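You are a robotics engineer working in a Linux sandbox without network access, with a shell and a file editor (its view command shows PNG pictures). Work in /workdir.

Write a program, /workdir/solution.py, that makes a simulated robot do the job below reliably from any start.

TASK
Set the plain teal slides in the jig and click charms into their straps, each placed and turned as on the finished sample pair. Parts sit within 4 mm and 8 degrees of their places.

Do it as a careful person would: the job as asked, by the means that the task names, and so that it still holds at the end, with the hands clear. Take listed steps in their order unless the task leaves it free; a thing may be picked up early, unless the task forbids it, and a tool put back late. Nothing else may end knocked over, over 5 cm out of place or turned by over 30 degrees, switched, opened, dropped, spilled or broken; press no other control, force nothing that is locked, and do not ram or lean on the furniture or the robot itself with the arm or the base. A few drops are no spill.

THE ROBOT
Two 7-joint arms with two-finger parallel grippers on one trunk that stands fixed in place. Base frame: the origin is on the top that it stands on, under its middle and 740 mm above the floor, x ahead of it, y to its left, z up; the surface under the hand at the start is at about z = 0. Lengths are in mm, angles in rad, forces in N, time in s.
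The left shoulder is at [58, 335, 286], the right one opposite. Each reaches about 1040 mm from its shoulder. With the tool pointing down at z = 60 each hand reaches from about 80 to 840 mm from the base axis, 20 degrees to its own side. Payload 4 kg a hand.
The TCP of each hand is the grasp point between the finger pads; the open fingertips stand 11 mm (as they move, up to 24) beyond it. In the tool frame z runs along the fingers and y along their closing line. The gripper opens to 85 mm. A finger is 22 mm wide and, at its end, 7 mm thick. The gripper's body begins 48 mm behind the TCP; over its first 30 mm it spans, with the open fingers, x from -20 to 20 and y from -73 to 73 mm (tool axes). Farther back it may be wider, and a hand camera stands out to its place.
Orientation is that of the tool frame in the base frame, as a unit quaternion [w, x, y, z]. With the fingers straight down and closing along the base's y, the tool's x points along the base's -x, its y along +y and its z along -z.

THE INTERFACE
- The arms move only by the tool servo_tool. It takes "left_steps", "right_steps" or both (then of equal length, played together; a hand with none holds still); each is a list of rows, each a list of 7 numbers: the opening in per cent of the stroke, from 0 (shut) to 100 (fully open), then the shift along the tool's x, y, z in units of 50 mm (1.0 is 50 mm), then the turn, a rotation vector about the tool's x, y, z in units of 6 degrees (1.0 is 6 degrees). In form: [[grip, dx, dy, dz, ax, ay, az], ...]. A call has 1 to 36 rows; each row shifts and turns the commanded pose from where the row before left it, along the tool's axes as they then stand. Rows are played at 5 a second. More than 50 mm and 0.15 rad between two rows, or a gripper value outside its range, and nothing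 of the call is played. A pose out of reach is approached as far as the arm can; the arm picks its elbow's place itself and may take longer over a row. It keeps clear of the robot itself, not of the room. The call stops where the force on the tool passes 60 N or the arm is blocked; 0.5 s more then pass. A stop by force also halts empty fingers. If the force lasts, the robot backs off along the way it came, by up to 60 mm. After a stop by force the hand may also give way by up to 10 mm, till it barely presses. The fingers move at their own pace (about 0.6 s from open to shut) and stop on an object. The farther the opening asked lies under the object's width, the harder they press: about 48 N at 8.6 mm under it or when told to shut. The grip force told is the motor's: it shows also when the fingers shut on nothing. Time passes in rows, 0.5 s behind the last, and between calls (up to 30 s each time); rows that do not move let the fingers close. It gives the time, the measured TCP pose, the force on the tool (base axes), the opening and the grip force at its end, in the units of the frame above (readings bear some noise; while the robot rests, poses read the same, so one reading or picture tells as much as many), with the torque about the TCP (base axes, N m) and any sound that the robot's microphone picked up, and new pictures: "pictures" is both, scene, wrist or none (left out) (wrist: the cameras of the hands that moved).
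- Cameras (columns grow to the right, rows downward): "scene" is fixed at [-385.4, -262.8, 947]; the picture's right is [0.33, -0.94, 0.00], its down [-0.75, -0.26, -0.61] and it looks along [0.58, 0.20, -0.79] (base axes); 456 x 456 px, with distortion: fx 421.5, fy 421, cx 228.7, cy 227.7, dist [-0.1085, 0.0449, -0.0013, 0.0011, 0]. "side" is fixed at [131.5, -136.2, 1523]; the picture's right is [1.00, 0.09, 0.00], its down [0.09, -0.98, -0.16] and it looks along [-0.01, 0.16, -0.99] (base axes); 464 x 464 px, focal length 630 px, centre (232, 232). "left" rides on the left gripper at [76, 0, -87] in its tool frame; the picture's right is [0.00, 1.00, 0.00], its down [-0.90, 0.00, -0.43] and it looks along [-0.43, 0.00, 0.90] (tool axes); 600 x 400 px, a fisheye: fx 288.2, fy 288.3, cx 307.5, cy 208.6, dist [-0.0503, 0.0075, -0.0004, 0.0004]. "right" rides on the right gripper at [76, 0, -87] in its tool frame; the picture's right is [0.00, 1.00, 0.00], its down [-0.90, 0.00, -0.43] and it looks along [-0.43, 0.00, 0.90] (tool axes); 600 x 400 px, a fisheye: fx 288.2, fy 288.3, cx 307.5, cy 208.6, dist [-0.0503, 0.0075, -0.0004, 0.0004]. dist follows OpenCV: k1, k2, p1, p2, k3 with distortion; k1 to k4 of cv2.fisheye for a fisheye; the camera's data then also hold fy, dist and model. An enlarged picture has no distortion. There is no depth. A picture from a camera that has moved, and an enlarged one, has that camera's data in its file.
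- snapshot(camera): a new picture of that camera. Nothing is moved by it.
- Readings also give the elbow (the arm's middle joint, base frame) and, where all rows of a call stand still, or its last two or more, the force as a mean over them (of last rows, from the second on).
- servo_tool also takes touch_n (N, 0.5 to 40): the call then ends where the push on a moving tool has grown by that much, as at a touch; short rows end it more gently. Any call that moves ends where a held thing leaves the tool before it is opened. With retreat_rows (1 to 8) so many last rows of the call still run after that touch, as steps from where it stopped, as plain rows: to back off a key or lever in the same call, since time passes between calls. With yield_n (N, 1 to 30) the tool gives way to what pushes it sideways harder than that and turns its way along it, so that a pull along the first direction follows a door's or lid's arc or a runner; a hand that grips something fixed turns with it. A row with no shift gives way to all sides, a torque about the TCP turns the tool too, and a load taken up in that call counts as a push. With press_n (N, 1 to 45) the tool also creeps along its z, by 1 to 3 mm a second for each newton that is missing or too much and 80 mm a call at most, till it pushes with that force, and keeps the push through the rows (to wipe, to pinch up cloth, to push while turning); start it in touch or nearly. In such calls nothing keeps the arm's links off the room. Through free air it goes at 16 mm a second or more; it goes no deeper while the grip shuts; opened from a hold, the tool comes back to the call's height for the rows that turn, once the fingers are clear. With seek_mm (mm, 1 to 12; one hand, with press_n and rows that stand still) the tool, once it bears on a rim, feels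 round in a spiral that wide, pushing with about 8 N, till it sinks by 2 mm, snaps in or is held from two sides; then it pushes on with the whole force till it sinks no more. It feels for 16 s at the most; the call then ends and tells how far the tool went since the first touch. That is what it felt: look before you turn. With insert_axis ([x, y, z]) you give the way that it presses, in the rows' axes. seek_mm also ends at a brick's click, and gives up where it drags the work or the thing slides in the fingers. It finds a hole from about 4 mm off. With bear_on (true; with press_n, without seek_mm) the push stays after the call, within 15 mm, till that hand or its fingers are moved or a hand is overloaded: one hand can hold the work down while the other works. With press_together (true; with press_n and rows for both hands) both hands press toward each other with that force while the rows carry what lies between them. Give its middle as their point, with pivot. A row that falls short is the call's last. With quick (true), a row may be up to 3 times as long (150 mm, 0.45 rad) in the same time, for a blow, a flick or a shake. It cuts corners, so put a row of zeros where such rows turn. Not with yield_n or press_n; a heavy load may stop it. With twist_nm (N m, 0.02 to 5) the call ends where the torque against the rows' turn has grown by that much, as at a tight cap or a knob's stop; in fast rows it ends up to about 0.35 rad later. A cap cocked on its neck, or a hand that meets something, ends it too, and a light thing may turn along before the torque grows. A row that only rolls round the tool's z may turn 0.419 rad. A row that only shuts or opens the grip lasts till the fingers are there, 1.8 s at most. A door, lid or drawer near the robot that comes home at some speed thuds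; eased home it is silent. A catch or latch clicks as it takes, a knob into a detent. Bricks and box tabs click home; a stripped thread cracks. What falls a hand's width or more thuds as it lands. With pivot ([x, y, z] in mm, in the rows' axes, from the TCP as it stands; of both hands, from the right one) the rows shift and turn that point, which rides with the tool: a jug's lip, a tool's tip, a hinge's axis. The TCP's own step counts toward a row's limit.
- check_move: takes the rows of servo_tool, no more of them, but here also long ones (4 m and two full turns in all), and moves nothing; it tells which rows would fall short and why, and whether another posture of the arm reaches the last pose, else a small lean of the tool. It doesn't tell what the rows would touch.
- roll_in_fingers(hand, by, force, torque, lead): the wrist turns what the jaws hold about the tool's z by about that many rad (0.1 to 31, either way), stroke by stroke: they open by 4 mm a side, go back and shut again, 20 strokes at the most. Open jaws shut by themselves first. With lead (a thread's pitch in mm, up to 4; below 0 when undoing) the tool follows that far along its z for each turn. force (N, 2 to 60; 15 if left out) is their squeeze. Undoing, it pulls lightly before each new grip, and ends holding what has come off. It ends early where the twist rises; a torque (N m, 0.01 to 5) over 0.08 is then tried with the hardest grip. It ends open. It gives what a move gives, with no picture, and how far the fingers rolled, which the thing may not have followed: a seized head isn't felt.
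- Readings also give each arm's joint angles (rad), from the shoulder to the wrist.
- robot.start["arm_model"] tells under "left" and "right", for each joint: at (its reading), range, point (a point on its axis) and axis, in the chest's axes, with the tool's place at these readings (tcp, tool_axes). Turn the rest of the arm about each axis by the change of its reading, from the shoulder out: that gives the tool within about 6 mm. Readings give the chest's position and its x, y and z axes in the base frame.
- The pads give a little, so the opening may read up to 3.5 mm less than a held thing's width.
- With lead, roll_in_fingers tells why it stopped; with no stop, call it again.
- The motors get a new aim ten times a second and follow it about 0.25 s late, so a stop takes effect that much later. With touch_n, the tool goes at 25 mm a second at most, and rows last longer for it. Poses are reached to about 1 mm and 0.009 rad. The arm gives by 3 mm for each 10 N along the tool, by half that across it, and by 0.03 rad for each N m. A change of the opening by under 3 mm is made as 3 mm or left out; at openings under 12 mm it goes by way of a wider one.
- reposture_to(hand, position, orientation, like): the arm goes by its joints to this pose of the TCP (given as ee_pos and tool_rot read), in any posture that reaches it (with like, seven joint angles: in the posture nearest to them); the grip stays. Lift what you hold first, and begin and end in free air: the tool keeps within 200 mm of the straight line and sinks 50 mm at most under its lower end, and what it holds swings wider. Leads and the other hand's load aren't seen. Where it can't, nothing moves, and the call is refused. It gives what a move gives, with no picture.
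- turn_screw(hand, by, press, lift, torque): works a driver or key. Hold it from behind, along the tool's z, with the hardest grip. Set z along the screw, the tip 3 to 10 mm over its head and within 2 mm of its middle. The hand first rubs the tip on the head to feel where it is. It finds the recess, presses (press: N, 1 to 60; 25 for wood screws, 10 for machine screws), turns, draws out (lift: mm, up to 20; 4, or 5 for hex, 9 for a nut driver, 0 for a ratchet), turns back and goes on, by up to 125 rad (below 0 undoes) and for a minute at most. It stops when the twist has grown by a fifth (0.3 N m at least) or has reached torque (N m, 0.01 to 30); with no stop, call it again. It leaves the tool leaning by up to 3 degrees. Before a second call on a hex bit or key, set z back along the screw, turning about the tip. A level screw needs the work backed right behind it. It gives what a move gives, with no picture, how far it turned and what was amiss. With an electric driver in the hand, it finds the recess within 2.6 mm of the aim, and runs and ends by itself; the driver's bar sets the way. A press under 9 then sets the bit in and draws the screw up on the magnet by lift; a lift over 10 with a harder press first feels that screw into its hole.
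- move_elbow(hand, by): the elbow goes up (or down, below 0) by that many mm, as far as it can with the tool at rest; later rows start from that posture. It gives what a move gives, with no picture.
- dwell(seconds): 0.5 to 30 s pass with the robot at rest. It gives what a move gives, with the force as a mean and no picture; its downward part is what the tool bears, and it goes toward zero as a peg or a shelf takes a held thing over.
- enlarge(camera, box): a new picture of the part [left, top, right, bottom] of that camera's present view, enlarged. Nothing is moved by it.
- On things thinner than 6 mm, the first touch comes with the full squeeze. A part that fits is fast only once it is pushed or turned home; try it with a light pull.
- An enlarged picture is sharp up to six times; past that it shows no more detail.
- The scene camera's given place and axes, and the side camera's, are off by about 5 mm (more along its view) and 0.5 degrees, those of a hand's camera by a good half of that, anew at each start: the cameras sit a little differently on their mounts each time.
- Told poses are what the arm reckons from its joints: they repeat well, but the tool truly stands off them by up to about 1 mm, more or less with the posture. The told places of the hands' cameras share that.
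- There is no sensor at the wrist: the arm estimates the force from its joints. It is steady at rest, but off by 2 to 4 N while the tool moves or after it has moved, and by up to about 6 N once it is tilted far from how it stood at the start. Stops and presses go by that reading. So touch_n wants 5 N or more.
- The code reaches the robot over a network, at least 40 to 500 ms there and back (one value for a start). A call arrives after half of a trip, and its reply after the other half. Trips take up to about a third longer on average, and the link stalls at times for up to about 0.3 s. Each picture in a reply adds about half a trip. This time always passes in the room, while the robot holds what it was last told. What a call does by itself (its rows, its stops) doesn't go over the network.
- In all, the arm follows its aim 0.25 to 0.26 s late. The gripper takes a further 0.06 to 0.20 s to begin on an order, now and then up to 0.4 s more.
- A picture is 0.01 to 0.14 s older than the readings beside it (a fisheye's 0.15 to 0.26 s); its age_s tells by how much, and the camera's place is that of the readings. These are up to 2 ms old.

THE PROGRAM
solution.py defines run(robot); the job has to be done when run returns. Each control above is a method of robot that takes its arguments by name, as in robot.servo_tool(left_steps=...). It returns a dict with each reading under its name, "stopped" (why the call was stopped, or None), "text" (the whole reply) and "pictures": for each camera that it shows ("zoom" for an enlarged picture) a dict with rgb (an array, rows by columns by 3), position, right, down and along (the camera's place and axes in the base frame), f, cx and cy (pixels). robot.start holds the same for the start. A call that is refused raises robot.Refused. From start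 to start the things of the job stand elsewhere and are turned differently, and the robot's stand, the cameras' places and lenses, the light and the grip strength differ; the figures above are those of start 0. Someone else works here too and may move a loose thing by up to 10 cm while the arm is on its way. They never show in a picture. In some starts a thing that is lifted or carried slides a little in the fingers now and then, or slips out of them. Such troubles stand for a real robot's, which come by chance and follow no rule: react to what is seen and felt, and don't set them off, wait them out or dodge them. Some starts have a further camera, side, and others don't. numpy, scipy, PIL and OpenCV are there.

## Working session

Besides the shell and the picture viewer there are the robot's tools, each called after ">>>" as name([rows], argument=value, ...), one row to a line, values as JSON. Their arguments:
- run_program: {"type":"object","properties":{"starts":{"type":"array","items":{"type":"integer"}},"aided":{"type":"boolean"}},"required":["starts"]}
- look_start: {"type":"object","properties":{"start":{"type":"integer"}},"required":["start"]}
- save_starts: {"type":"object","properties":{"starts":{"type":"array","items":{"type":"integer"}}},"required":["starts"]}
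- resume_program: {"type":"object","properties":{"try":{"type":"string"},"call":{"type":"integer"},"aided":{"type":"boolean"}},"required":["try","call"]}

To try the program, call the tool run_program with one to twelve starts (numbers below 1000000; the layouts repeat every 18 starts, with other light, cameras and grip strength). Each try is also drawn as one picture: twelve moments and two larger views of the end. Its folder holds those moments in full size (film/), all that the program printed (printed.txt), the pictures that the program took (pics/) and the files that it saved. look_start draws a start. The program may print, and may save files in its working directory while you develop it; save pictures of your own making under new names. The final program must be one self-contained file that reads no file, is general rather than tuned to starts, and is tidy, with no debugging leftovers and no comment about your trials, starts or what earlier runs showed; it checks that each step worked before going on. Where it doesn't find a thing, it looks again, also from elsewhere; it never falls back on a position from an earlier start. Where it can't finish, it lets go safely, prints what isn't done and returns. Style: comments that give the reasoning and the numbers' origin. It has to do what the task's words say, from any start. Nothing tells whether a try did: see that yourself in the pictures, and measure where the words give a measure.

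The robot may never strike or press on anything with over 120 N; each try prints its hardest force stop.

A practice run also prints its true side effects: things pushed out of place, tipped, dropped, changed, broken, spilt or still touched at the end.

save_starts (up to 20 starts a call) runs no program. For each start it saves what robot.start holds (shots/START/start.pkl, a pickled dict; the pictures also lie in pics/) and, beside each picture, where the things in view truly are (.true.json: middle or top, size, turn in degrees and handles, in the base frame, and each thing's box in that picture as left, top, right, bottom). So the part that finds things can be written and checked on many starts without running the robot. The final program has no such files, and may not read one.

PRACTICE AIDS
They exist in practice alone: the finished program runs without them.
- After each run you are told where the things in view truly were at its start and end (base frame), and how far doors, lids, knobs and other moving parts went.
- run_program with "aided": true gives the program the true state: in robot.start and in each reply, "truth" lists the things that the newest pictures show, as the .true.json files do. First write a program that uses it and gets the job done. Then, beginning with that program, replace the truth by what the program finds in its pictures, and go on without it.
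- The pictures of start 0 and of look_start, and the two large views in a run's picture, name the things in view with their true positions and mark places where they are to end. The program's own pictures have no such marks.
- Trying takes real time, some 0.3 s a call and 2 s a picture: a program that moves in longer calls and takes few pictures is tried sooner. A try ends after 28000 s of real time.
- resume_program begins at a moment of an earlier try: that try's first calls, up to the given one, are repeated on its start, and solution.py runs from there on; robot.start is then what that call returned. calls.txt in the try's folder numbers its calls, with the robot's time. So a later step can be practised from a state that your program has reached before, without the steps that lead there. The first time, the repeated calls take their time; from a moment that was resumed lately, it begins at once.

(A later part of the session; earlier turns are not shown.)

```bash
cd /workdir && cat dev/p3_vision.py
```

```text
# ---------------------------------------------------------------------------------------------
# Pictures
# ---------------------------------------------------------------------------------------------

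def camera_pose(picture):
    axes = np.column_stack([picture[k] for k in ("right", "down", "along")])
    return pose_of(Rotation.from_matrix(axes).as_matrix(), picture["position"])


class View:
    """An enlarged (so undistorted) picture, with the pose of the camera that took it."""

    def __init__(self, picture, pose):
        self.rgb = cv2.GaussianBlur(picture["rgb"].astype(np.float32), (0, 0), 0.7)
        self.f, self.centre = picture["f"], np.array([picture["cx"], picture["cy"]]) - 0.5
        self.pose = pose

    @property
    def eye(self):
        return pos(self.pose)

    def pixel(self, points):
        local = (points - self.eye) @ rot(self.pose)
        return local[..., :2] / np.maximum(local[..., 2:], 1e-3) * self.f + self.centre

    def ray(self, pixel):
        return unit(rot(self.pose) @ np.r_[pixel - self.centre, self.f])

    def shows(self, points):
        uv = self.pixel(points)
        return np.all((uv > 2) & (uv < np.array(self.rgb.shape[1::-1]) - 3), -1)

    def colours(self, points):
        """The picture's colours at a two-dimensional array of points."""
        uv = self.pixel(points).astype(np.float32)
        return cv2.remap(self.rgb, uv[..., 0], uv[..., 1], cv2.INTER_LINEAR,
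                         borderMode=cv2.BORDER_REPLICATE)


class EdgeMap:
    """How near each spot of a picture is to an edge, for eight directions, in coarse cells."""

    BORDER = 12     # empty cells round it, so that shifted outlines stay inside

    def __init__(self, view, cell):
        self.view, self.cell = view, cell       # cell: in pixels
        fine = cv2.resize(view.rgb, None, fx=3 / cell, fy=3 / cell, interpolation=cv2.INTER_AREA)
        gx, gy = (cv2.Scharr(fine, cv2.CV_32F, *d) / 16 for d in ((1, 0), (0, 1)))
        xx, xy, yy = (np.mean(a * b, 2) for a, b in ((gx, gx), (gx, gy), (gy, gy)))
        strength = np.hypot(xx - yy, 2 * xy)
        angle, strength = np.arctan2(2 * xy, xx - yy) + np.pi, strength / (strength + 9 ** 2)
        layers = []
        for k in range(8):
            layer = strength * np.maximum(np.cos(angle - k * np.pi / 4), 0) ** 2
            layer = cv2.GaussianBlur(cv2.dilate(layer, np.ones((3, 3))), (0, 0), 1.2)
            layers.append(np.pad(layer[1::3, 1::3], self.BORDER))
        self.layers = np.array(layers, np.float32)

    def match(self, points, directions, reach):
        """Slides each set of edges by up to reach cells; gives its best score and shift (px)."""
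        uv = self.view.pixel(points)
        du, dv = np.moveaxis(self.view.pixel(points + directions) - uv, -1, 0)
        layer = np.round(np.arctan2(dv, du) * 8 / np.pi).astype(int) % 8
        width = 2 * reach + 1
        windows = sliding_window_view(self.layers, (width, width), (1, 2))
        corner = np.floor((uv + 0.5) / self.cell).astype(int) + self.BORDER - reach
        u, v = np.moveaxis(np.clip(corner, 0, np.array(windows.shape[2:0:-1]) - 1), -1, 0)
        total = sum(windows[layer[:, i], v[:, i], u[:, i]] for i in range(u.shape[1]))
        total = total.reshape(len(points), -1) / u.shape[1]
        best = total.argmax(1)
        return total.max(1), (np.column_stack([best % width, best // width]) - reach) * self.cell


def meeting_point(views, pixels):
    """The point nearest to one ray from each view."""
    across = [np.eye(3) - np.outer(ray, ray) for ray in map(View.ray, views, pixels)]
    return np.linalg.solve(sum(across), sum(a @ view.eye for a, view in zip(across, views)))


def find_edges(view, points, directions, reach):
    """Looks across each expected edge for a step in colour, up to reach mm away.

    Returns the direction searched, the step's offset along it, and its contrast in grey levels.
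    """
    across = unit(np.cross(points - view.eye, directions))
    pixel = np.median(norm(points - view.eye)) / view.f
    step = max(reach / 10, 0.7 * pixel)
    n = max(3, round(reach / step))
    s = np.arange(-n - 1, n + 2) * step
    line = points[:, None] + across[:, None] * s[:, None]
    profile = sum(view.colours(line + directions[:, None] * k * step) for k in (-1.5, 0, 1.5)) / 3
    contrast = norm(profile[:, 2:] - profile[:, :-2]) / 3 ** 0.5
    peak = (contrast[:, 1:-1] >= contrast[:, :-2]) & (contrast[:, 1:-1] >= contrast[:, 2:])
    nearness = np.exp(-(s[2:-2] / (n * step)) ** 2)
    k = np.argmax(peak * contrast[:, 1:-1] / (contrast[:, 1:-1] + 15) * nearness, 1) + 1
    i = np.arange(len(points))
    a, b, c = contrast[i, k - 1], contrast[i, k], contrast[i, k + 1]
    offset = s[k + 1] + step * np.clip((c - a) / np.maximum(4 * b - 2 * a - 2 * c, 1e-6), -1, 1)
    return across, offset, b * peak[i, k - 1] * view.shows(points)


def fit_pose(edges, views, pose, reaches, doubt=(20, 1.0), prior=None):
    """Moves a pose until the thing's edges lie on those in the pictures.

    edges(view, pose) gives the edges that this view should show, in the thing's frame.  The
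    search narrows by reaches (mm).  doubt is how far the prior pose may be off (mm, rad; one
    number each, or one per axis).  Returns the pose and the share of the edges that was found.
    """
    prior = pose if prior is None else prior
    stiffness = np.r_[np.ones(3) / np.square(doubt[0]), np.ones(3) / np.square(doubt[1])]
    share = 0.0
    for reach in reaches:
        rows, offsets, weights = [], [], []
        for view in views:
            e = edges(view, pose)
            if len(e) < 4:
                continue
            points = carry(pose, e[:, :3])
            across, offset, contrast = find_edges(view, points, e[:, 3:] @ rot(pose).T, reach)
            rows.append(np.hstack([across, np.cross(points - pos(pose), across)]))
            offsets.append(offset)
            weights.append(contrast ** 2 / (contrast ** 2 + 5 ** 2))    # grain gives 1 to 3 levels
        if not rows:
            return pose, 0.0
        J, b, w0 = np.vstack(rows), np.concatenate(offsets), np.concatenate(weights)
        back = np.r_[pos(prior) - pos(pose), rotvec(rot(prior) @ rot(pose).T)]
        x = np.zeros(6)
        for scale in reach * np.array([0.8, 0.4, 0.3]):
            w = w0 / (1 + ((b - J @ x) / scale) ** 2) ** 2 / max(scale, 0.3) ** 2
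            x = np.linalg.solve(J.T * w @ J + np.diag(stiffness), J.T @ (w * b) + stiffness * back)
        share = np.mean((w0 > 0.4) & (np.abs(b - J @ x) < reach / 2))
        pose = pose_of(from_rotvec(x[3:]) @ rot(pose), pos(pose) + x[:3])
    return pose, share




def mount_error(view, gap):
    """Where a hand's camera really sits, from how it sees its own pads; and how well they fit.

    The view has the camera's told pose in the tool frame.  That is off by some millimetres, most
    of all along the line of sight.
    """
    edges, near = pad_edges(gap), EdgeMap(view, view.f / 130)
    offsets = grid(*[np.arange(-n, n + 0.1, step) for n, step in ((8, 0.8), (8, 0.8), (16, 2))])
    offsets = offsets @ rot(view.pose).T
    score = near.match(edges[::2, :3] + offsets[:, None], edges[::2, 3:], 0)[0]
    fits = [fit_pose(lambda *_: edges, [view], shift(*offset), (1, 0.6, 0.4, 0.4), (6, 0.008), np.eye(4))
            for offset in offsets[np.argsort(-score)[:12]]]
    pads, share = max(fits, key=lambda fit: fit[1])
    return inv(pads @ view.pose) @ view.pose, share


def search_charm(shape, views, centre):
    """Tries a shape in all attitudes near a point; gives the best pose and its share of edges."""
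    R, total, spots = shape.attitudes, 0, []
    for view in views:
        e = shape.looks[np.argmax((view.eye - centre) @ R @ SIGHTS.T, 1)]
        near = EdgeMap(view, view.f / norm(view.eye - centre))
        score, by = near.match(carry(pose_of(R, centre), e[..., :3]), carry(pose_of(R), e[..., 3:]), 5)
        total, spots = total + score, spots + [by + view.pixel(centre)]
    fits = []
    for _ in range(8):
        i = np.argmax(total)
        pose = pose_of(R[i], meeting_point(views, [spot[i] for spot in spots]) - R[i] @ MIDDLE)
        fits.append(fit_pose(shape.edges, views, pose, (2.5, 1.5, 1, 0.6)))
        total[np.einsum("nij,ij->n", R, R[i]) > 1 + 2 * np.cos(rad(25))] = 0
    return max(fits, key=lambda fit: fit[1])
```

```bash
cd /workdir && cat dev/p4_motion.py
```

```text
# ---------------------------------------------------------------------------------------------
# The room and the arms.  The robot keeps clear of itself but not of the room, and it falls short
# without a word at a joint's limit, so every move is first tried on a model.
# ---------------------------------------------------------------------------------------------

class Trouble(Exception):
    """A step did not work."""


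class Solid:
    """Something to keep clear of: a box in its own frame, unless distance is overridden."""

    def __init__(self, pose, low, high):
        self.pose, self.low, self.high = pose, np.array(low, float), np.array(high, float)

    def distance(self, points):
        return box_distance(points, self.low, self.high)

    def distance_to(self, points, far=60.0):
        """Distance of base-frame points; the box will do for those that are far off."""
        local = (points - pos(self.pose)) @ rot(self.pose)
        d = np.maximum(self.low - local, local - self.high).max(-1)
        near = d < far
        d[near] = self.distance(local[near])
        return d


class Rod(Solid):
    """An upright or leaning cylinder between two points."""

    def __init__(self, start, end, radius):
        axis = np.subtract(end, start, dtype=float)
        lean = turn(np.cross(EZ, axis) + 1e-6 * EX, np.arccos(unit(axis)[2]))
        super().__init__(pose_of(lean, start), (-radius, -radius, 0), (radius, radius, norm(axis)))

    def distance(self, points):
        radial = np.column_stack([norm(points[:, :2]), np.zeros(len(points)), points[:, 2]])
        return box_distance(radial, self.low, self.high)


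class Room:
    """All that stands on the table, whose top is at z = 0.

    What has not been looked at may be in the way: outside the rectangle round the things that were
    found the hands keep above other work, and the arms keep inside a fence, short of any wall.
    """

    OTHER_WORK = 120.0      # twice a slide's height
    BORDER = 60.0           # room taken to be free round what was found
    PLENTY = 50.0           # more room than this is not reckoned

    def __init__(self):
        self.solids = [Rod((0, 0, 0), (0, 0, 48), 56), Rod((0, 0, 0), (0, 0, 105), 42),    # post,
                       Solid(np.eye(4), (-115, -32, 70), (78, 32, 107)),                   # bracket
                       Rod((-6, 0, 100), (-144, 0, 731), 34)]                              # and mast
        self.floor = np.array([[1e4, 1e4], [-1e4, -1e4]])       # low and high corner
        self.fence = np.array([[-300.0, -480], [500, 480]])     # the robot's own place

    @staticmethod
    def widen(corners, points):
        corners[:] = (np.minimum(corners[0], points[:, :2].min(0) - Room.BORDER),
                      np.maximum(corners[1], points[:, :2].max(0) + Room.BORDER))

    def add(self, solid):
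        self.solids.append(solid)
        for corners in (self.floor, self.fence):
            self.widen(corners, carry(solid.pose, grid(*zip(solid.low, solid.high))))
        return solid

    def clearance(self, balls, without=()):
        """The least room round each set of balls; a ball is [x, y, z, radius]."""
        points, far = balls[..., :3].reshape(-1, 3), self.PLENTY + balls[..., 3].max()
        x, y, z = points.T
        floor, fence = (reduce(np.minimum, (x - low[0], high[0] - x, y - low[1], high[1] - y))
                        for low, high in (self.floor, self.fence))
        d = reduce(np.minimum, (z, fence, np.maximum(floor, z - self.OTHER_WORK), far))
        middle = points.mean(0, keepdims=True)
        reach = norm(points - middle).max() + far
        for solid in self.solids:
            if solid not in without and solid.distance_to(middle, reach) < reach:
                d = np.minimum(d, solid.distance_to(points, far))
        return (d.reshape(balls.shape[:-1]) - balls[..., 3]).min(-1)


def carry_balls(T, balls):
    points = carry(T, balls[:, :3])
    return np.concatenate([points, np.broadcast_to(balls[:, 3:], points.shape[:-1] + (1,))], -1)


def gripper_distance(points, gap):
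    """Distance of points in a tool's frame from its hand."""
    return np.min([Rod((0, 0, -230), (0, 0, -102), 40).distance_to(points)]
                  + [box_distance(points, *box) for box in gripper_boxes(gap)], 0)


def euler_zyz(M):
    return (np.arctan2(M[:, 1, 2], M[:, 0, 2]), np.arccos(np.clip(M[:, 2, 2], -1, 1)),
            np.arctan2(M[:, 2, 1], -M[:, 2, 0]))


class Arm:
    """Kinematics of a ball-hinge-ball arm that points straight up when all joints read zero."""

    def __init__(self, model, chest):
        self.at = np.array(model["at"])
        self.low, self.high = np.transpose(model["range"])
        self.axis = unit(np.array(model["axis"]) @ rot(chest).T)
        self.point = carry(chest, np.array(model["point"]))
        axes = Rotation.from_matrix(np.transpose(model["tool_axes"])).as_matrix()
        self.tool = chest @ pose_of(axes, model["tcp"])
        tool, axis, point = (x[0] for x in self.forward(np.zeros((1, 7))))
        self.upright, self.sign = rot(tool), np.sign(axis[range(7), [2, 1, 2, 1, 2, 1, 2]])
        self.shoulder = np.r_[point[0, :2], point[1, 2]]
        self.upper, self.fore, self.wrist = np.diff([*point[1::2, 2], tool[2, 3]])

    def forward(self, q):
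        """For rows of joint angles: the tool's pose, the joints' axes and points on these."""
        R, t, axes, points = np.tile(np.eye(3), (len(q), 1, 1)), 0, [], []
        for i in range(7):
            axes.append(R @ self.axis[i])
            points.append(R @ self.point[i] + t)
            R = R @ turn(self.axis[i], q[:, i] - self.at[i])
            t = points[-1] - R @ self.point[i]
        return pose_of(R, t) @ self.tool, np.stack(axes, 1), np.stack(points, 1)

    def settle(self, q, goals, steps):
        """Goes to the goals by the least joint motion, as the robot does between two rows.

        Also returns how far (rad) the joints then are from their limits; -1 if out of reach.
        """
        for _ in range(steps):
            tool, axes, points = self.forward(q)
            error = np.hstack([(pos(goals) - pos(tool)) / 300, rotvec(rot(goals) @ rot(inv(tool)))])
            J = np.concatenate([np.cross(axes, pos(tool)[:, None] - points) / 300, axes], 2)
            damped = np.swapaxes(J, 1, 2) @ J + 1e-4 * np.eye(6)
            q = q + (J @ np.linalg.solve(damped, error[..., None]))[..., 0]
        return q, np.where(np.abs(error).max(1) < 3e-3, self.slack(q), -1)

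    def slack(self, q):
        # Near the elbow's stretch the arm is weak and inexact, so that counts as a limit too.
        return np.minimum(np.minimum(q - self.low, self.high - q).min(1), np.abs(q[:, 3]) - 0.3)

    def posture(self, goals, swivel):
        """Joint angles with the elbow swung by swivel from its highest place, and their slack."""
        span = pos(goals) - goals[:, :3, 2] * self.wrist - self.shoulder
        d, u = norm(span), unit(span)
        up = unit(EZ - u * u[:, 2:])
        swivel = np.reshape(swivel, (-1, 1))
        out = up * np.cos(swivel) + np.cross(u, up) * np.sin(swivel)
        a, b = self.upper, self.fore
        rise = np.arccos(np.clip((a * a + d * d - b * b) / (2 * a * d), -1, 0.999))[:, None]
        bend = np.arccos(np.clip((d * d - a * a - b * b) / (2 * a * b), -1, 0.999))
        z, y = u * np.cos(rise) + out * np.sin(rise), np.cross(out, u)
        upper = np.stack([np.cross(y, z), y, z], 2)
        wrist = np.swapaxes(upper @ turn(EY, bend), 1, 2) @ rot(goals) @ self.upright.T
        q = np.column_stack([*euler_zyz(upper), bend, *euler_zyz(wrist)]) * self.sign
        for i in (0, 4):    # each ball joint has two solutions: take the less twisted one
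            twisted = np.abs(q[:, 2 if i == 0 else 4]) > np.pi / 2
            q[twisted, i:i + 3] = q[twisted, i:i + 3] * (1, -1, 1) + (np.pi, 0, np.pi)
        q, slack = self.settle(q, goals, 5)
        return wrap(q), np.where(slack == -1, -1, self.slack(wrap(q)))

    def follow(self, q, path):
        """The postures that the arm will take along a path, or None if it can't keep to it."""
        postures = [q]
        for goal in path:
            q, slack = self.settle(postures[-1][None], goal[None], 4)
            if slack[0] < min(0.04, self.slack(postures[0][None])[0] - 0.005):
                return None
            postures.append(q[0])
        return np.array(postures[1:])

    def joints(self, q):
        """Where the shoulder, elbow, wrist and flange are."""
        tool, axes, _ = self.forward(q)
        elbow = self.shoulder + axes[:, 2] * self.sign[2] * self.upper
        wrist, flange = (pos(tool) - tool[:, :3, 2] * back for back in (self.wrist, 190))
        return np.stack([np.broadcast_to(self.shoulder, elbow.shape), elbow, wrist, flange], 1)

    def links(self, q):
        """Balls that cover the arm down to its flange; the links are about 100 mm thick."""
        joints = self.joints(q)
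        s = np.linspace(0, 1, 8)[:, None, None, None]
        centres = np.swapaxes(joints[:, :-1] * (1 - s) + joints[:, 1:] * s, 0, 1)
        radii = np.broadcast_to(np.array([[60], [52], [48]]), centres.shape[:-1] + (1,))
        return np.concatenate([centres, radii], -1).reshape(len(q), -1, 4)


def between(start, goal, s):
    swing = from_rotvec(s * rotvec(rot(goal) @ rot(start).T))
    return pose_of(swing @ rot(start), pos(start) + s * (pos(goal) - pos(start)))


def straight(start, goal, step):
    """Poses along a straight line, one per row; rows may take 50 mm and 0.15 rad at the most."""
    off = inv(start) @ goal
    n = max(1, int(np.ceil(max(norm(pos(off)) / step, norm(rotvec(rot(off))) / 0.1))))
    return between(start, goal, np.arange(1, n + 1)[:, None] / n)


def spaced(poses, step, twist):
    """A curved path cut into even rows."""
    swing = norm(rotvec(rot(poses[1:]) @ rot(inv(poses[:-1]))))
    run = np.r_[0, np.cumsum(np.maximum(norm(np.diff(pos(poses), axis=0)) / step, swing / twist) + 1e-6)]
    s = np.linspace(0, run[-1], int(np.ceil(run[-1])) + 1)[1:]
    places = np.column_stack([np.interp(s, run, c) for c in pos(poses).T])
    return pose_of(Slerp(run, Rotation.from_matrix(rot(poses)))(s).as_matrix(), places)


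class Link:
    """The robot, its newest readings, and the number of snaps that it has heard."""

    def __init__(self, robot):
        self.robot, self.state, self.snaps = robot, dict(robot.start), 0

    def call(self, control, **arguments):
        try:
            reply = getattr(self.robot, control)(**arguments)
        except self.robot.Refused as refusal:
            raise Trouble(f"{control} was refused: {refusal}") from None
        self.state.update(reply)
        self.snaps += bool(re.search(r"heard:.*(snap|click)", reply["text"]))
        return reply


class Hand(Solid):
    """One arm with its gripper and camera."""

    SWIVELS = rad([0, 30, -30, 60, -60])

    def __init__(self, link, room, name):
        self.link, self.room, self.name = link, room, name
        start = link.state
        chest = pose_of(Rotation.from_matrix(np.transpose(start["chest axes"])).as_matrix(),
                        start["chest position"])
        self.arm = Arm(start["arm_model"][name], chest)
        self.foot = Rod(self.arm.shoulder * (1, 1, 0), self.arm.shoulder + 45 * EZ, 47)
        self.low, self.high = np.full(3, -1200), np.full(3, 1200)
        self.aim, self.opening = self.pose, STROKE      # as last commanded
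        self.load, self.grasp = None, None      # what it holds, and that thing's pose in the tool
        self.lens = link.call("snapshot", camera=name)["pictures"][name]
        self.mount = inv(self.pose) @ camera_pose(self.lens)
        self.mount_error = np.eye(4)
        room.solids += [self, self.foot]
        room.widen(room.fence, np.vstack([carry(self.pose, gripper_skin(STROKE)[:, :3]),
                                          *(self.arm.joints(self.q[None])[0] + y * EY for y in (-30, 30))]))

    def read(self, what):
        return np.array(self.link.state[f"{self.name}_{what}"], float)

    @property
    def pose(self):
        return pose_of(Rotation.from_quat(np.roll(self.read("tool_rot"), -1)).as_matrix(),
                       self.read("ee_pos"))

    @property
    def q(self):
        return self.read("joint angles")

    @property
    def gap(self):
        return float(self.read("finger_gap"))

    def distance(self, points):
        d = gripper_distance(points, self.gap)
        for *centre, radius in carry_balls(inv(self.pose), self.arm.links(self.q[None])[0]):
            d = np.minimum(d, norm(points - centre) - radius)
        return d

    # ---- trying a move on the model

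    def clearance(self, poses, without=()):
        """Room round the hand and its load at each of these poses."""
        balls = gripper_skin(round(self.gap))
        if self.load and self.load not in without:
            balls = np.vstack([balls, at_height(carry(self.grasp, self.load.skin), 0)])
        return self.room.clearance(carry_balls(poses, balls), (self, self.load, *without))

    def arm_clearance(self, postures, without=()):
        return self.room.clearance(self.arm.links(postures), (self, self.foot, self.load, *without))

    def postures(self, goals, slack=0.12, without=()):
        """For each goal a posture that reaches it clear of the room, and how far its elbow is
        swung aside (infinite where there is none)."""
        q, swung = np.zeros((len(goals), 7)), np.full(len(goals), np.inf)
        for swivel in self.SWIVELS:
            wanted = np.flatnonzero(np.isinf(swung))
            if len(wanted):
                found, free = self.arm.posture(goals[wanted], swivel)
                good = (free > slack) & (self.arm_clearance(found, without) > 10)
                q[wanted[good]], swung[wanted[good]] = found[good], abs(swivel)
        return q, swung

    def rows(self, path):
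        """A path as rows for servo_tool: steps from the commanded pose, in the tool's own axes."""
        poses = np.concatenate([[self.aim], path])
        steps = inv(poses[:-1]) @ poses[1:]
        return np.column_stack([np.full(len(path), 100 * self.opening / STROKE),
                                pos(steps) / 50, deg(rotvec(rot(steps))) / 6]).tolist()

    def can_follow(self, path):
        postures = self.arm.follow(self.q, path)
        least = min(0, self.arm_clearance(self.q[None])[0] - 1)
        if postures is None or self.arm_clearance(postures).min() < least:
            return False
        rows = self.rows(path[::-(len(path) // 36 + 1)][::-1])
        return "fall short" not in self.link.call("check_move", **{f"{self.name}_steps": rows})["text"]

    def route(self, goal, posture):
        """A free path to a pose, as low as may be, or None.

        The tool turns as it would if the joints went evenly to the given posture, so that none
        of them is asked to pass its limit.  Near either end it may follow its own axis.
        """
        start, s = self.aim, np.linspace(0, 1, 21)[:, None]
        swing = self.arm.forward(self.q + s * (posture - self.q))[0]
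        swing[0], swing[-1] = start, goal
        margin = min(12, self.clearance(np.array([start, goal])).min() - 1)
        for back, floor in product((0, 70), (0, 60, 90, 130, 180, 260, 340)):
            ends = swing @ shift(0, 0, -back)
            for places in (pos(ends[0]) + s * (pos(ends[-1]) - pos(ends[0])), pos(ends)):
                lifted = pose_of(rot(swing), np.maximum(places, (-np.inf, -np.inf, floor)))
                poses = np.concatenate([[start, ends[0]], lifted, [ends[-1], goal]])
                path = spaced(poses, 40, 0.125)
                if self.clearance(spaced(poses, 20, 0.1)).min() > margin and self.can_follow(path):
                    return path
        return None

    # ---- moving

    def play(self, path, rest=0, **options):
        """Takes the tool through poses, one per row, and returns why it stopped, if it did.

        Rows count from the commanded pose, which isn't told.  The tool comes to rest about half
        a millimetre beside it, differently each time, so one reading corrects it only in part.
        """
        rows = self.rows([*path, *[path[-1]] * rest])
        for first in range(0, len(rows), 36):
            steps = {f"{self.name}_steps": rows[first:first + 36]}
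            stopped = self.link.call("servo_tool", **steps, **options)["stopped"]
            if stopped:
                break
        if stopped or "press_n" in options or self.error(path[-1]) > 3:
            self.aim = self.pose
        elif not np.allclose(path[-1], self.aim):
            self.aim = between(path[-1], self.pose, 0.3)
        if self.load:
            self.load.pose = self.pose @ self.grasp
        return stopped

    def error(self, goal):
        """How far off a pose the tool is, in mm; a turn counts as at 50 mm from its axis."""
        off = inv(goal) @ self.pose
        return max(norm(pos(off)), 50 * norm(rotvec(rot(off))))

    def go_straight(self, goal, step=20.0):
        """A short move through free air."""
        stopped = self.play(straight(self.aim, goal, step), rest=1)
        if stopped or self.error(goal) > 3:
            raise Trouble(f"the {self.name} hand fell short ({stopped})")

    def feel_to(self, goal):
        """A slow move that ends at a touch; returns how far short of the goal that was.

        8 N is twice the error of the force reading on the move.
        """
        self.play(straight(self.aim, goal, 3), rest=1, touch_n=8)
        return self.error(goal)

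    def set_opening(self, opening):
        self.opening = float(np.clip(opening, 0, STROKE))
        self.play(self.aim[None], rest=3)

    def let_go(self, opening):
        self.load = None
        self.set_opening(opening)

    def raise_elbow(self):
        """Turning the tool makes the elbow drift aside; this brings it back on top."""
        top = self.arm.posture(self.pose[None], 0)[0]
        drop = np.diff(self.arm.joints(np.vstack([self.q, top]))[:, 1, 2])[0]
        if drop > 12 and self.arm_clearance(top)[0] > 10:
            self.link.call("move_elbow", hand=self.name, by=float(drop))
            self.aim = self.pose

    def travel(self, goal):
        """Goes to a pose in free air."""
        (posture,), (swung,) = self.postures(goal[None], 0.05)
        if np.isinf(swung):
            raise Trouble(f"the {self.name} hand can't reach a pose")
        path = self.route(goal, posture)
        if path is None:
            self.raise_elbow()
            path = self.route(goal, posture)
        if path is None:
            raise Trouble(f"the {self.name} hand finds no way")
        stopped = self.play(path, rest=1)
        if stopped or self.error(goal) > 6:
            raise Trouble(f"the {self.name} hand did not get there ({stopped})")
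        if swung == 0:
            self.raise_elbow()

    def park(self):
        """Waits over its own shoulder, high enough for the other arm to pass under it."""
        place = self.arm.shoulder + (400, 0, 330)
        if norm(pos(self.pose) - place) < 20:
            return
        goals = pose_of(turn(EY, rad(-45)) @ DOWN @ turn(EZ, np.arange(8) * np.pi / 4), place)
        q = self.arm.posture(goals, 0)[0]
        for i in np.argsort(np.abs(q - self.q).sum(1) + 0.5 * np.abs(q[:, 6]))[:3]:
            with suppress(Trouble):
                self.travel(goals[i])
                break
        else:   # Moving by the joints always finds a way, but it sags and swings: begin high.
            self.go_straight(moved(self.pose, EZ * max(0, 300 - pos(self.pose)[2])))
        if np.abs(q[i] - self.q).max() > 0.3:
            turned = np.roll(Rotation.from_matrix(rot(goals[i])).as_quat(), 1)
            self.link.call("reposture_to", hand=self.name, position=place.tolist(),
                           orientation=turned.tolist(), like=q[i].tolist())
            self.aim = self.pose

    # ---- seeing

    def enlarge(self, point, radius):
        """An enlarged picture of a ball that is given in the tool frame."""
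        local = carry(inv(self.mount), point[None])[0]
        angle = np.arctan2(norm(local[:2]), local[2])
        bent = angle * np.polyval([*self.lens["dist"][::-1], 1], angle ** 2)
        centre = unit(local[:2]) * bent * self.lens["f"] + (self.lens["cx"], self.lens["cy"])
        half = max(8, self.lens["f"] * np.arctan(radius / norm(local)))
        size = np.array(self.lens["rgb"].shape[1::-1])
        box = np.r_[np.clip(centre - half, 0, size - 16), np.clip(centre + half, 16, size)]
        return self.link.call("enlarge", camera=self.name,
                              box=[int(x) for x in box])["pictures"]["zoom"]

    def look(self, point, radius):
        picture = self.enlarge(carry(inv(self.pose), point[None])[0], radius)
        return View(picture, camera_pose(picture) @ self.mount_error)

    def viewpoints(self, point, radius, distance, others=()):
        """Tool poses that show a ball from that distance, the handiest first.

        They look from at least 27 degrees beside the other views.  The fingers begin 14 degrees
        under the picture's middle, and the picture ends 36 degrees above it.
        """
        half = deg(np.arctan(radius / distance))
        offs = rad([-10] if half > 15 else [half - 31, -8, 16 - half])
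        rays = turn(EX, -offs) @ EZ @ rot(self.mount).T
        leans = [np.eye(3)] + [turn((*axis, 0), rad(lean)) for lean in (20, 40) for axis in circle(1, n=8)]
        yaws = turn(EZ, yaw_of(self.pose @ pose_of(DOWN)) + np.arange(12) * np.pi / 6)
        R = np.repeat((np.array(leans)[:, None] @ yaws @ DOWN).reshape(-1, 3, 3), len(rays), 0)
        sight = (R @ np.resize(rays, (len(R), 3))[..., None])[..., 0]
        poses = pose_of(R, point - sight * distance - R @ pos(self.mount))
        q, swung = self.postures(poses, 0.2)
        cost = 0.5 * np.abs(q - self.q).sum(1) + 3 * swung + 3 * np.arccos(-sight[:, 2])
        for view in others:
            cost[sight @ unit(point - view.eye) > np.cos(rad(27))] = np.inf
        for i in np.argsort(cost)[:np.isfinite(cost).sum()]:
            line = at_height(point - sight[i] * np.arange(radius + 10, distance, 12.0)[:, None], 12)
            if self.room.clearance(line, (self,)) > 0 and self.clearance(poses[i]) > 20:
                yield poses[i]

    def inspect(self, point, radius, distance, others=()):
        """Goes where a ball can be seen, and takes an enlarged picture of it."""
        if self.opening < STROKE and not self.load:
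            self.set_opening(STROKE)
        for pose in islice(self.viewpoints(point, radius, distance, others), 4):
            with suppress(Trouble):
                self.travel(pose)
                return self.look(point, radius)
        raise Trouble(f"the {self.name} hand finds no place to look from")

    def calibrate(self):
        """Finds where the camera really sits; at their stop the pads' distance is known best."""
        if self.gap < STROKE - 1:
            self.set_opening(STROKE)
        picture = self.enlarge(np.array([5, 0, -6.0]), 56)
        error, share = mount_error(View(picture, inv(self.pose) @ camera_pose(picture)), STROKE)
        if share > 0.85:
            self.mount_error = error
        return share > 0.85
```

```bash
cd /workdir && cat dev/p5_things.py dev/p7_plan.py
```

```text
# ---------------------------------------------------------------------------------------------
# The things of the job, as solids
# ---------------------------------------------------------------------------------------------

class Charm(Solid):
    def __init__(self, shape, pose):
        super().__init__(pose, (-13, -13, -PEG), (13, 13, HEAD + EMBLEM))
        self.shape, self.skin, self.distance = shape, shape.skin, shape.distance
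        self.name = f"{shape.name} charm"


class Slide(Solid):
    """side is 1 for a left foot and -1 for a right one."""

    def __init__(self, side, pose):
        super().__init__(pose, (-108, -44, 0), (108, 44, STRAP_TOP))
        self.side = side
        self.sole = FOOT.border(SOLE) * (1, side)
        self.skin = np.vstack([at_height(along(self.sole, 12)[0], z) for z in (0, 25)])

    def distance(self, points):
        inward = FOOT.distance(points[:, :2] * (1, self.side)) - SOLE
        top = np.where(inward < -12, 21, 28)       # the footbed, and the lip round it
        strap = box_distance(points, (STRAP_ENDS[0], -44, 0), (STRAP_ENDS[1], 44, STRAP_TOP))
        return np.minimum(np.maximum(inward, points[:, 2] - top), strap)


class Jig(Solid):
    """A 9 mm board with a 5 mm rim round each pocket; x towards the toes."""

    TOP, RIM_TOP, RIM_WIDTH, POCKET = 9.0, 14.0, 7.0, 53.0

    def __init__(self, pose):
        super().__init__(pose, (-122, -120, 0), (122, 120, self.RIM_TOP))

    def pocket(self, side):
        return self.pose @ shift(0, side * self.POCKET, self.TOP)

    def distance(self, points):
        xy = np.column_stack([points[:, 0], np.abs(points[:, 1]) - self.POCKET])
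        rim = np.abs(FOOT.distance(xy) + self.RIM_WIDTH / 2) - self.RIM_WIDTH / 2
        return np.minimum(box_distance(points, self.low, (*self.high[:2], self.TOP)),
                          np.maximum(rim, points[:, 2] - self.RIM_TOP))


class Rack(Solid):
    """A block with ten holes, in which a charm stands upright."""

    TOP = 14.0
    HOLES = at_height(grid(np.arange(-100, 101, 50), (-25, 25)), TOP)

    def __init__(self, pose):
        super().__init__(pose, (-128, -55, 0), (128, 55, self.TOP))


# ---------------------------------------------------------------------------------------------
# Planning how to hold a charm
# ---------------------------------------------------------------------------------------------

SPARE = 7.0         # the fingers open this much wider than what they take
STANDOFF = 32.0     # from this far back the camera sees a charm between the fingertips
FLIPS = np.array([np.eye(4), flat_pose(0, 0, 0, np.pi)])    # the camera on either side

# A way to move a charm: the tool's pose in the charm's frame, and the charm's poses on the way.
Hold = namedtuple("Hold", "score hand pose width places")


@lru_cache(maxsize=None)
def finger_skin(width):
    """Balls of no size on the space that the fingers sweep when they close on that width."""
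    boxes = gripper_boxes(width)[:4] + np.array([[[0, 0, 0], [0, SPARE / 2, 0]],
                                                 [[0, -SPARE / 2, 0], [0, 0, 0]]] * 2)
    return at_height(np.vstack([box_skin(*box, 4.5) for box in boxes]), 0)


class Grip:
    """One way of taking a charm, with all the places that the pads may have on it.

    R is the tool's attitude in the charm's frame.  contacts are the lines that the pads touch,
    each that long.  margin tells for each pose how far it may be off: 2 mm of every line must be
    well inside the pad, whose tip is rounded over its last millimetre.
    """

    PLACES = grid(np.arange(-10.0, 11), np.arange(0.0, 13))     # across the pad, and from its tip

    def __init__(self, R, width, contacts, length, flaw=0.0):
        centre = contacts.mean((0, 1))
        across, depth = self.PLACES.T[:, :, None, None]
        x, _, z = np.moveaxis((contacts - centre) @ R, -1, 0)
        inside = np.minimum(PAD_HALF - np.abs(x + across), depth - z - 1)
        self.margin = np.clip(inside / 2.5, 0, 1).mean(-1).min(-1) * length - 2
        offsets = np.column_stack([self.PLACES[:, 0], 0 * self.margin, fingertip(width) - self.PLACES[:, 1]])
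        self.poses = pose_of(R, centre - offsets @ R.T)
        self.R, self.width, self.flaw = R, width, flaw


def rolled(closing, rolls):
    """Tool attitudes that close along a line in the head's plane; roll 0 faces the charm."""
    return turn(closing, rad(rolls)) @ np.column_stack([np.cross(closing, -EZ), closing, -EZ])


def head_grips(shape, most_roll=180):
    for angle, half in shape.grips.items():
        closing, across = turn(EZ, rad(angle)).T[:2]
        u, v = shape.rim @ closing[:2], shape.rim @ across[:2]
        touched = min((v[u > u.max() - 0.1], v[u < u.min() + 0.1]), key=np.ptp)
        centre = closing * (u.max() + u.min()) / 2 + across * (touched.max() + touched.min()) / 2
        contacts = np.array([np.linspace(0, HEAD * EZ, 12) + centre + s * half * across for s in (-1, 1)])
        for R in rolled(closing, np.arange(-most_roll, min(most_roll + 1, 180), 15)):
            yield Grip(R, np.ptp(u), contacts, HEAD, flaw=0.5 * (half == 0))


def peg_grips(pose):
    """Grips that leave the head free for the other hand; one closing line is level."""
    level = unit(np.cross(rot(pose)[2], EZ) + 1e-3 * EX)
    contacts = np.linspace(0, (2 - PEG) * EZ, 12)[None]
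    for closing in turn(EZ, rad(np.arange(0, 180, 15))) @ level:
        for R in rolled(closing, [90, 105, 120, 135, 150, -90, -105, -120, -135, -150]):
            grip = Grip(R, 2 * PEG_RADIUS, contacts, PEG - 1.5)
            pads = grid(*gripper_boxes(grip.width)[0].T)
            grip.margin = np.minimum(grip.margin, -carry(grip.poses, pads)[..., 2].max(1))
            yield grip


def end_grips():
    """Between the face and the peg's tip: for a charm that lies in a narrow gap."""
    contacts = at_height(circle(1.8, n=8), (HEAD + EMBLEM - PEG) / 2)[None]
    for R in turn(EZ, rad(np.arange(0, 360, 15))) @ turn(EX, np.pi / 2):
        yield Grip(R, HEAD + EMBLEM + PEG, contacts, 4.5, flaw=0.5)


class Planner:
    """Finds holds that leave room for the fingers and that an arm can reach."""

    LEAST = 0.5     # mm of margin: the tool comes to rest about this far off its aim
    AMPLE = 2.0     # more margin than this gains nothing

    def __init__(self, room, hands):
        self.room, self.hands = room, hands
        self.rng, self.whim = np.random.default_rng(0), 0.0    # after a failure, choices vary

    def margins(self, grip, place, margin, without):
        """The margins that are left when the charm is at that place."""
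        left = np.full(len(margin), -1.0)
        kept = np.flatnonzero(margin > self.LEAST)
        if (rot(place) @ grip.R)[2, 2] < -0.6:      # leaning farther, the hand meets the table
            skin = finger_skin(round(grip.width))
            for balls in (skin[skin[:, 2] == skin[:, 2].max()][::5], skin):     # few points first
                if len(kept):
                    free = self.room.clearance(carry_balls(place @ grip.poses[kept], balls), without)
                    kept, free = kept[free > self.LEAST], free[free > self.LEAST]
            if len(kept):
                left[kept] = np.minimum(margin[kept], free)
        return left

    def holds(self, charm, grips, *stops, hands=None):
        """Holds that suit one of the places at each stop, the best first."""
        without, found = (charm, *self.hands), []
        for grip in grips:
            ways = [(grip.margin, ())]
            for stop in stops:
                ways = [(self.margins(grip, place, margin, without), (*places, place))
                        for margin, places in ways for place in stop]
                ways = [way for way in ways if way[0].max() > self.LEAST]
            for (margin, places), flip in product(ways, FLIPS):
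                i = np.argmax(np.minimum(margin, self.AMPLE) + 0.1 * grip.margin
                              - 0.02 * np.abs(grip.PLACES[:, 0]))
                tools = np.array(places) @ grip.poses[i] @ flip
                way_in = np.concatenate([tools, tools @ shift(0, 0, -STANDOFF)])
                skin = gripper_skin(round(grip.width + SPARE))
                if self.room.clearance(carry_balls(way_in, skin), without).min() > 0:
                    lean = np.arccos(np.clip(-tools[:, 2, 2], -1, 1)).sum()
                    score = min(margin[i], self.AMPLE) - grip.flaw - 0.7 * lean
                    found.append((Hold(score, None, grip.poses[i] @ flip, grip.width, places), way_in))
        return self.reachable(found, hands or self.hands) if found else []

    def reachable(self, found, hands):
        holds, tools = [], np.array([way_in for _, way_in in found])
        for hand in hands:
            q, swung = hand.postures(tools.reshape(-1, 4, 4), without=self.hands)
            q, swung = q.reshape(len(found), -1, 7), swung.reshape(len(found), -1)
            cramped = np.maximum(0.4 - hand.arm.slack(q.reshape(-1, 7)), 0).reshape(swung.shape)
            cost = (swung.max(1) + 2 * cramped.max(1) + 0.02 * np.abs(q[:, 0] - hand.q).sum(1)
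                    + 0.03 * np.ptp(q, axis=1).sum(1) + self.whim * self.rng.random(len(found)))
            holds += [hold._replace(score=hold.score - c, hand=hand)
                      for (hold, _), c in zip(found, cost) if np.isfinite(c)]
        return sorted(holds, key=lambda hold: -hold.score)

    def meeting(self, charm, give, take):
        """A pose of the charm at which two hands can hold it at once, or None.

        The hands lean evenly from both sides, low over the table, so that a drop does no harm.
        """
        skins = [gripper_skin(round(hold.width + SPARE)) for hold in (give, take)]
        way_in = inv(give.pose) @ take.pose @ shift(0, 0, 1) @ pose_of(p=np.outer((0, 0.5, 1), -STANDOFF * EZ))
        points = carry(way_in, skins[1][:, :3]).reshape(-1, 3)
        if np.min(gripper_distance(points, give.width + SPARE) - 3 * np.tile(skins[1][:, 3], 3)) < 0.5:
            return None
        down = unit(give.pose[:3, 2] + take.pose[:3, 2])
        upright = turn(np.cross(down, -EZ) + 1e-6 * EX, np.arccos(-down[2]))
        spots = grid(np.arange(200, 560, 80), np.arange(-480, 481, 80), (60, 110))
        below = self.room.clearance(at_height(spots * (1, 1, 0) + 70 * EZ, 0)[:, None], (charm, *self.hands))
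        spots = spots[below > 45]
        poses = pose_of((turn(EZ, np.arange(12) * np.pi / 6) @ upright)[:, None], spots).reshape(-1, 4, 4)
        cost, links = pos(poses)[:, 2] / 100 + self.whim * self.rng.random(len(poses)), []
        for hold in (give, take):
            q, slack = hold.hand.arm.posture(poses @ hold.pose, 0)
            cost += np.where(slack > 0.15, 2 * np.maximum(0.6 - slack, 0), np.inf)
            links.append(hold.hand.arm.links(q))
        a, b = links[0][:, :, None], links[1][:, None]
        cost[(norm(a[..., :3] - b[..., :3]) - a[..., 3] - b[..., 3]).min((1, 2)) < 60] = np.inf
        for i in np.argsort(cost)[:min(40, np.isfinite(cost).sum())]:
            if all(self.room.clearance(carry_balls(poses[i] @ hold.pose, skin), (charm, *self.hands)) > 15
                   and self.room.clearance(arm[i], (charm, hold.hand.foot, *self.hands)) > 15
                   for hold, skin, arm in zip((give, take), skins, links)):
                return poses[i]
        return None

    def handover(self, charm, goals):
        """One hand's hold on the peg, the other's on the head, and where they meet; or None."""
        gives = self.holds(charm, peg_grips(charm.pose), [charm.pose])
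        takes = self.holds(charm, head_grips(charm.shape, 0), goals) if gives else []
        pairs = [(give, take) for give in gives for take in takes if give.hand is not take.hand]
        for give, take in sorted(pairs, key=lambda pair: -pair[0].score - pair[1].score)[:60]:
            meeting = self.meeting(charm, give, take)
            if meeting is not None:
                return give, take, meeting
        return None
```

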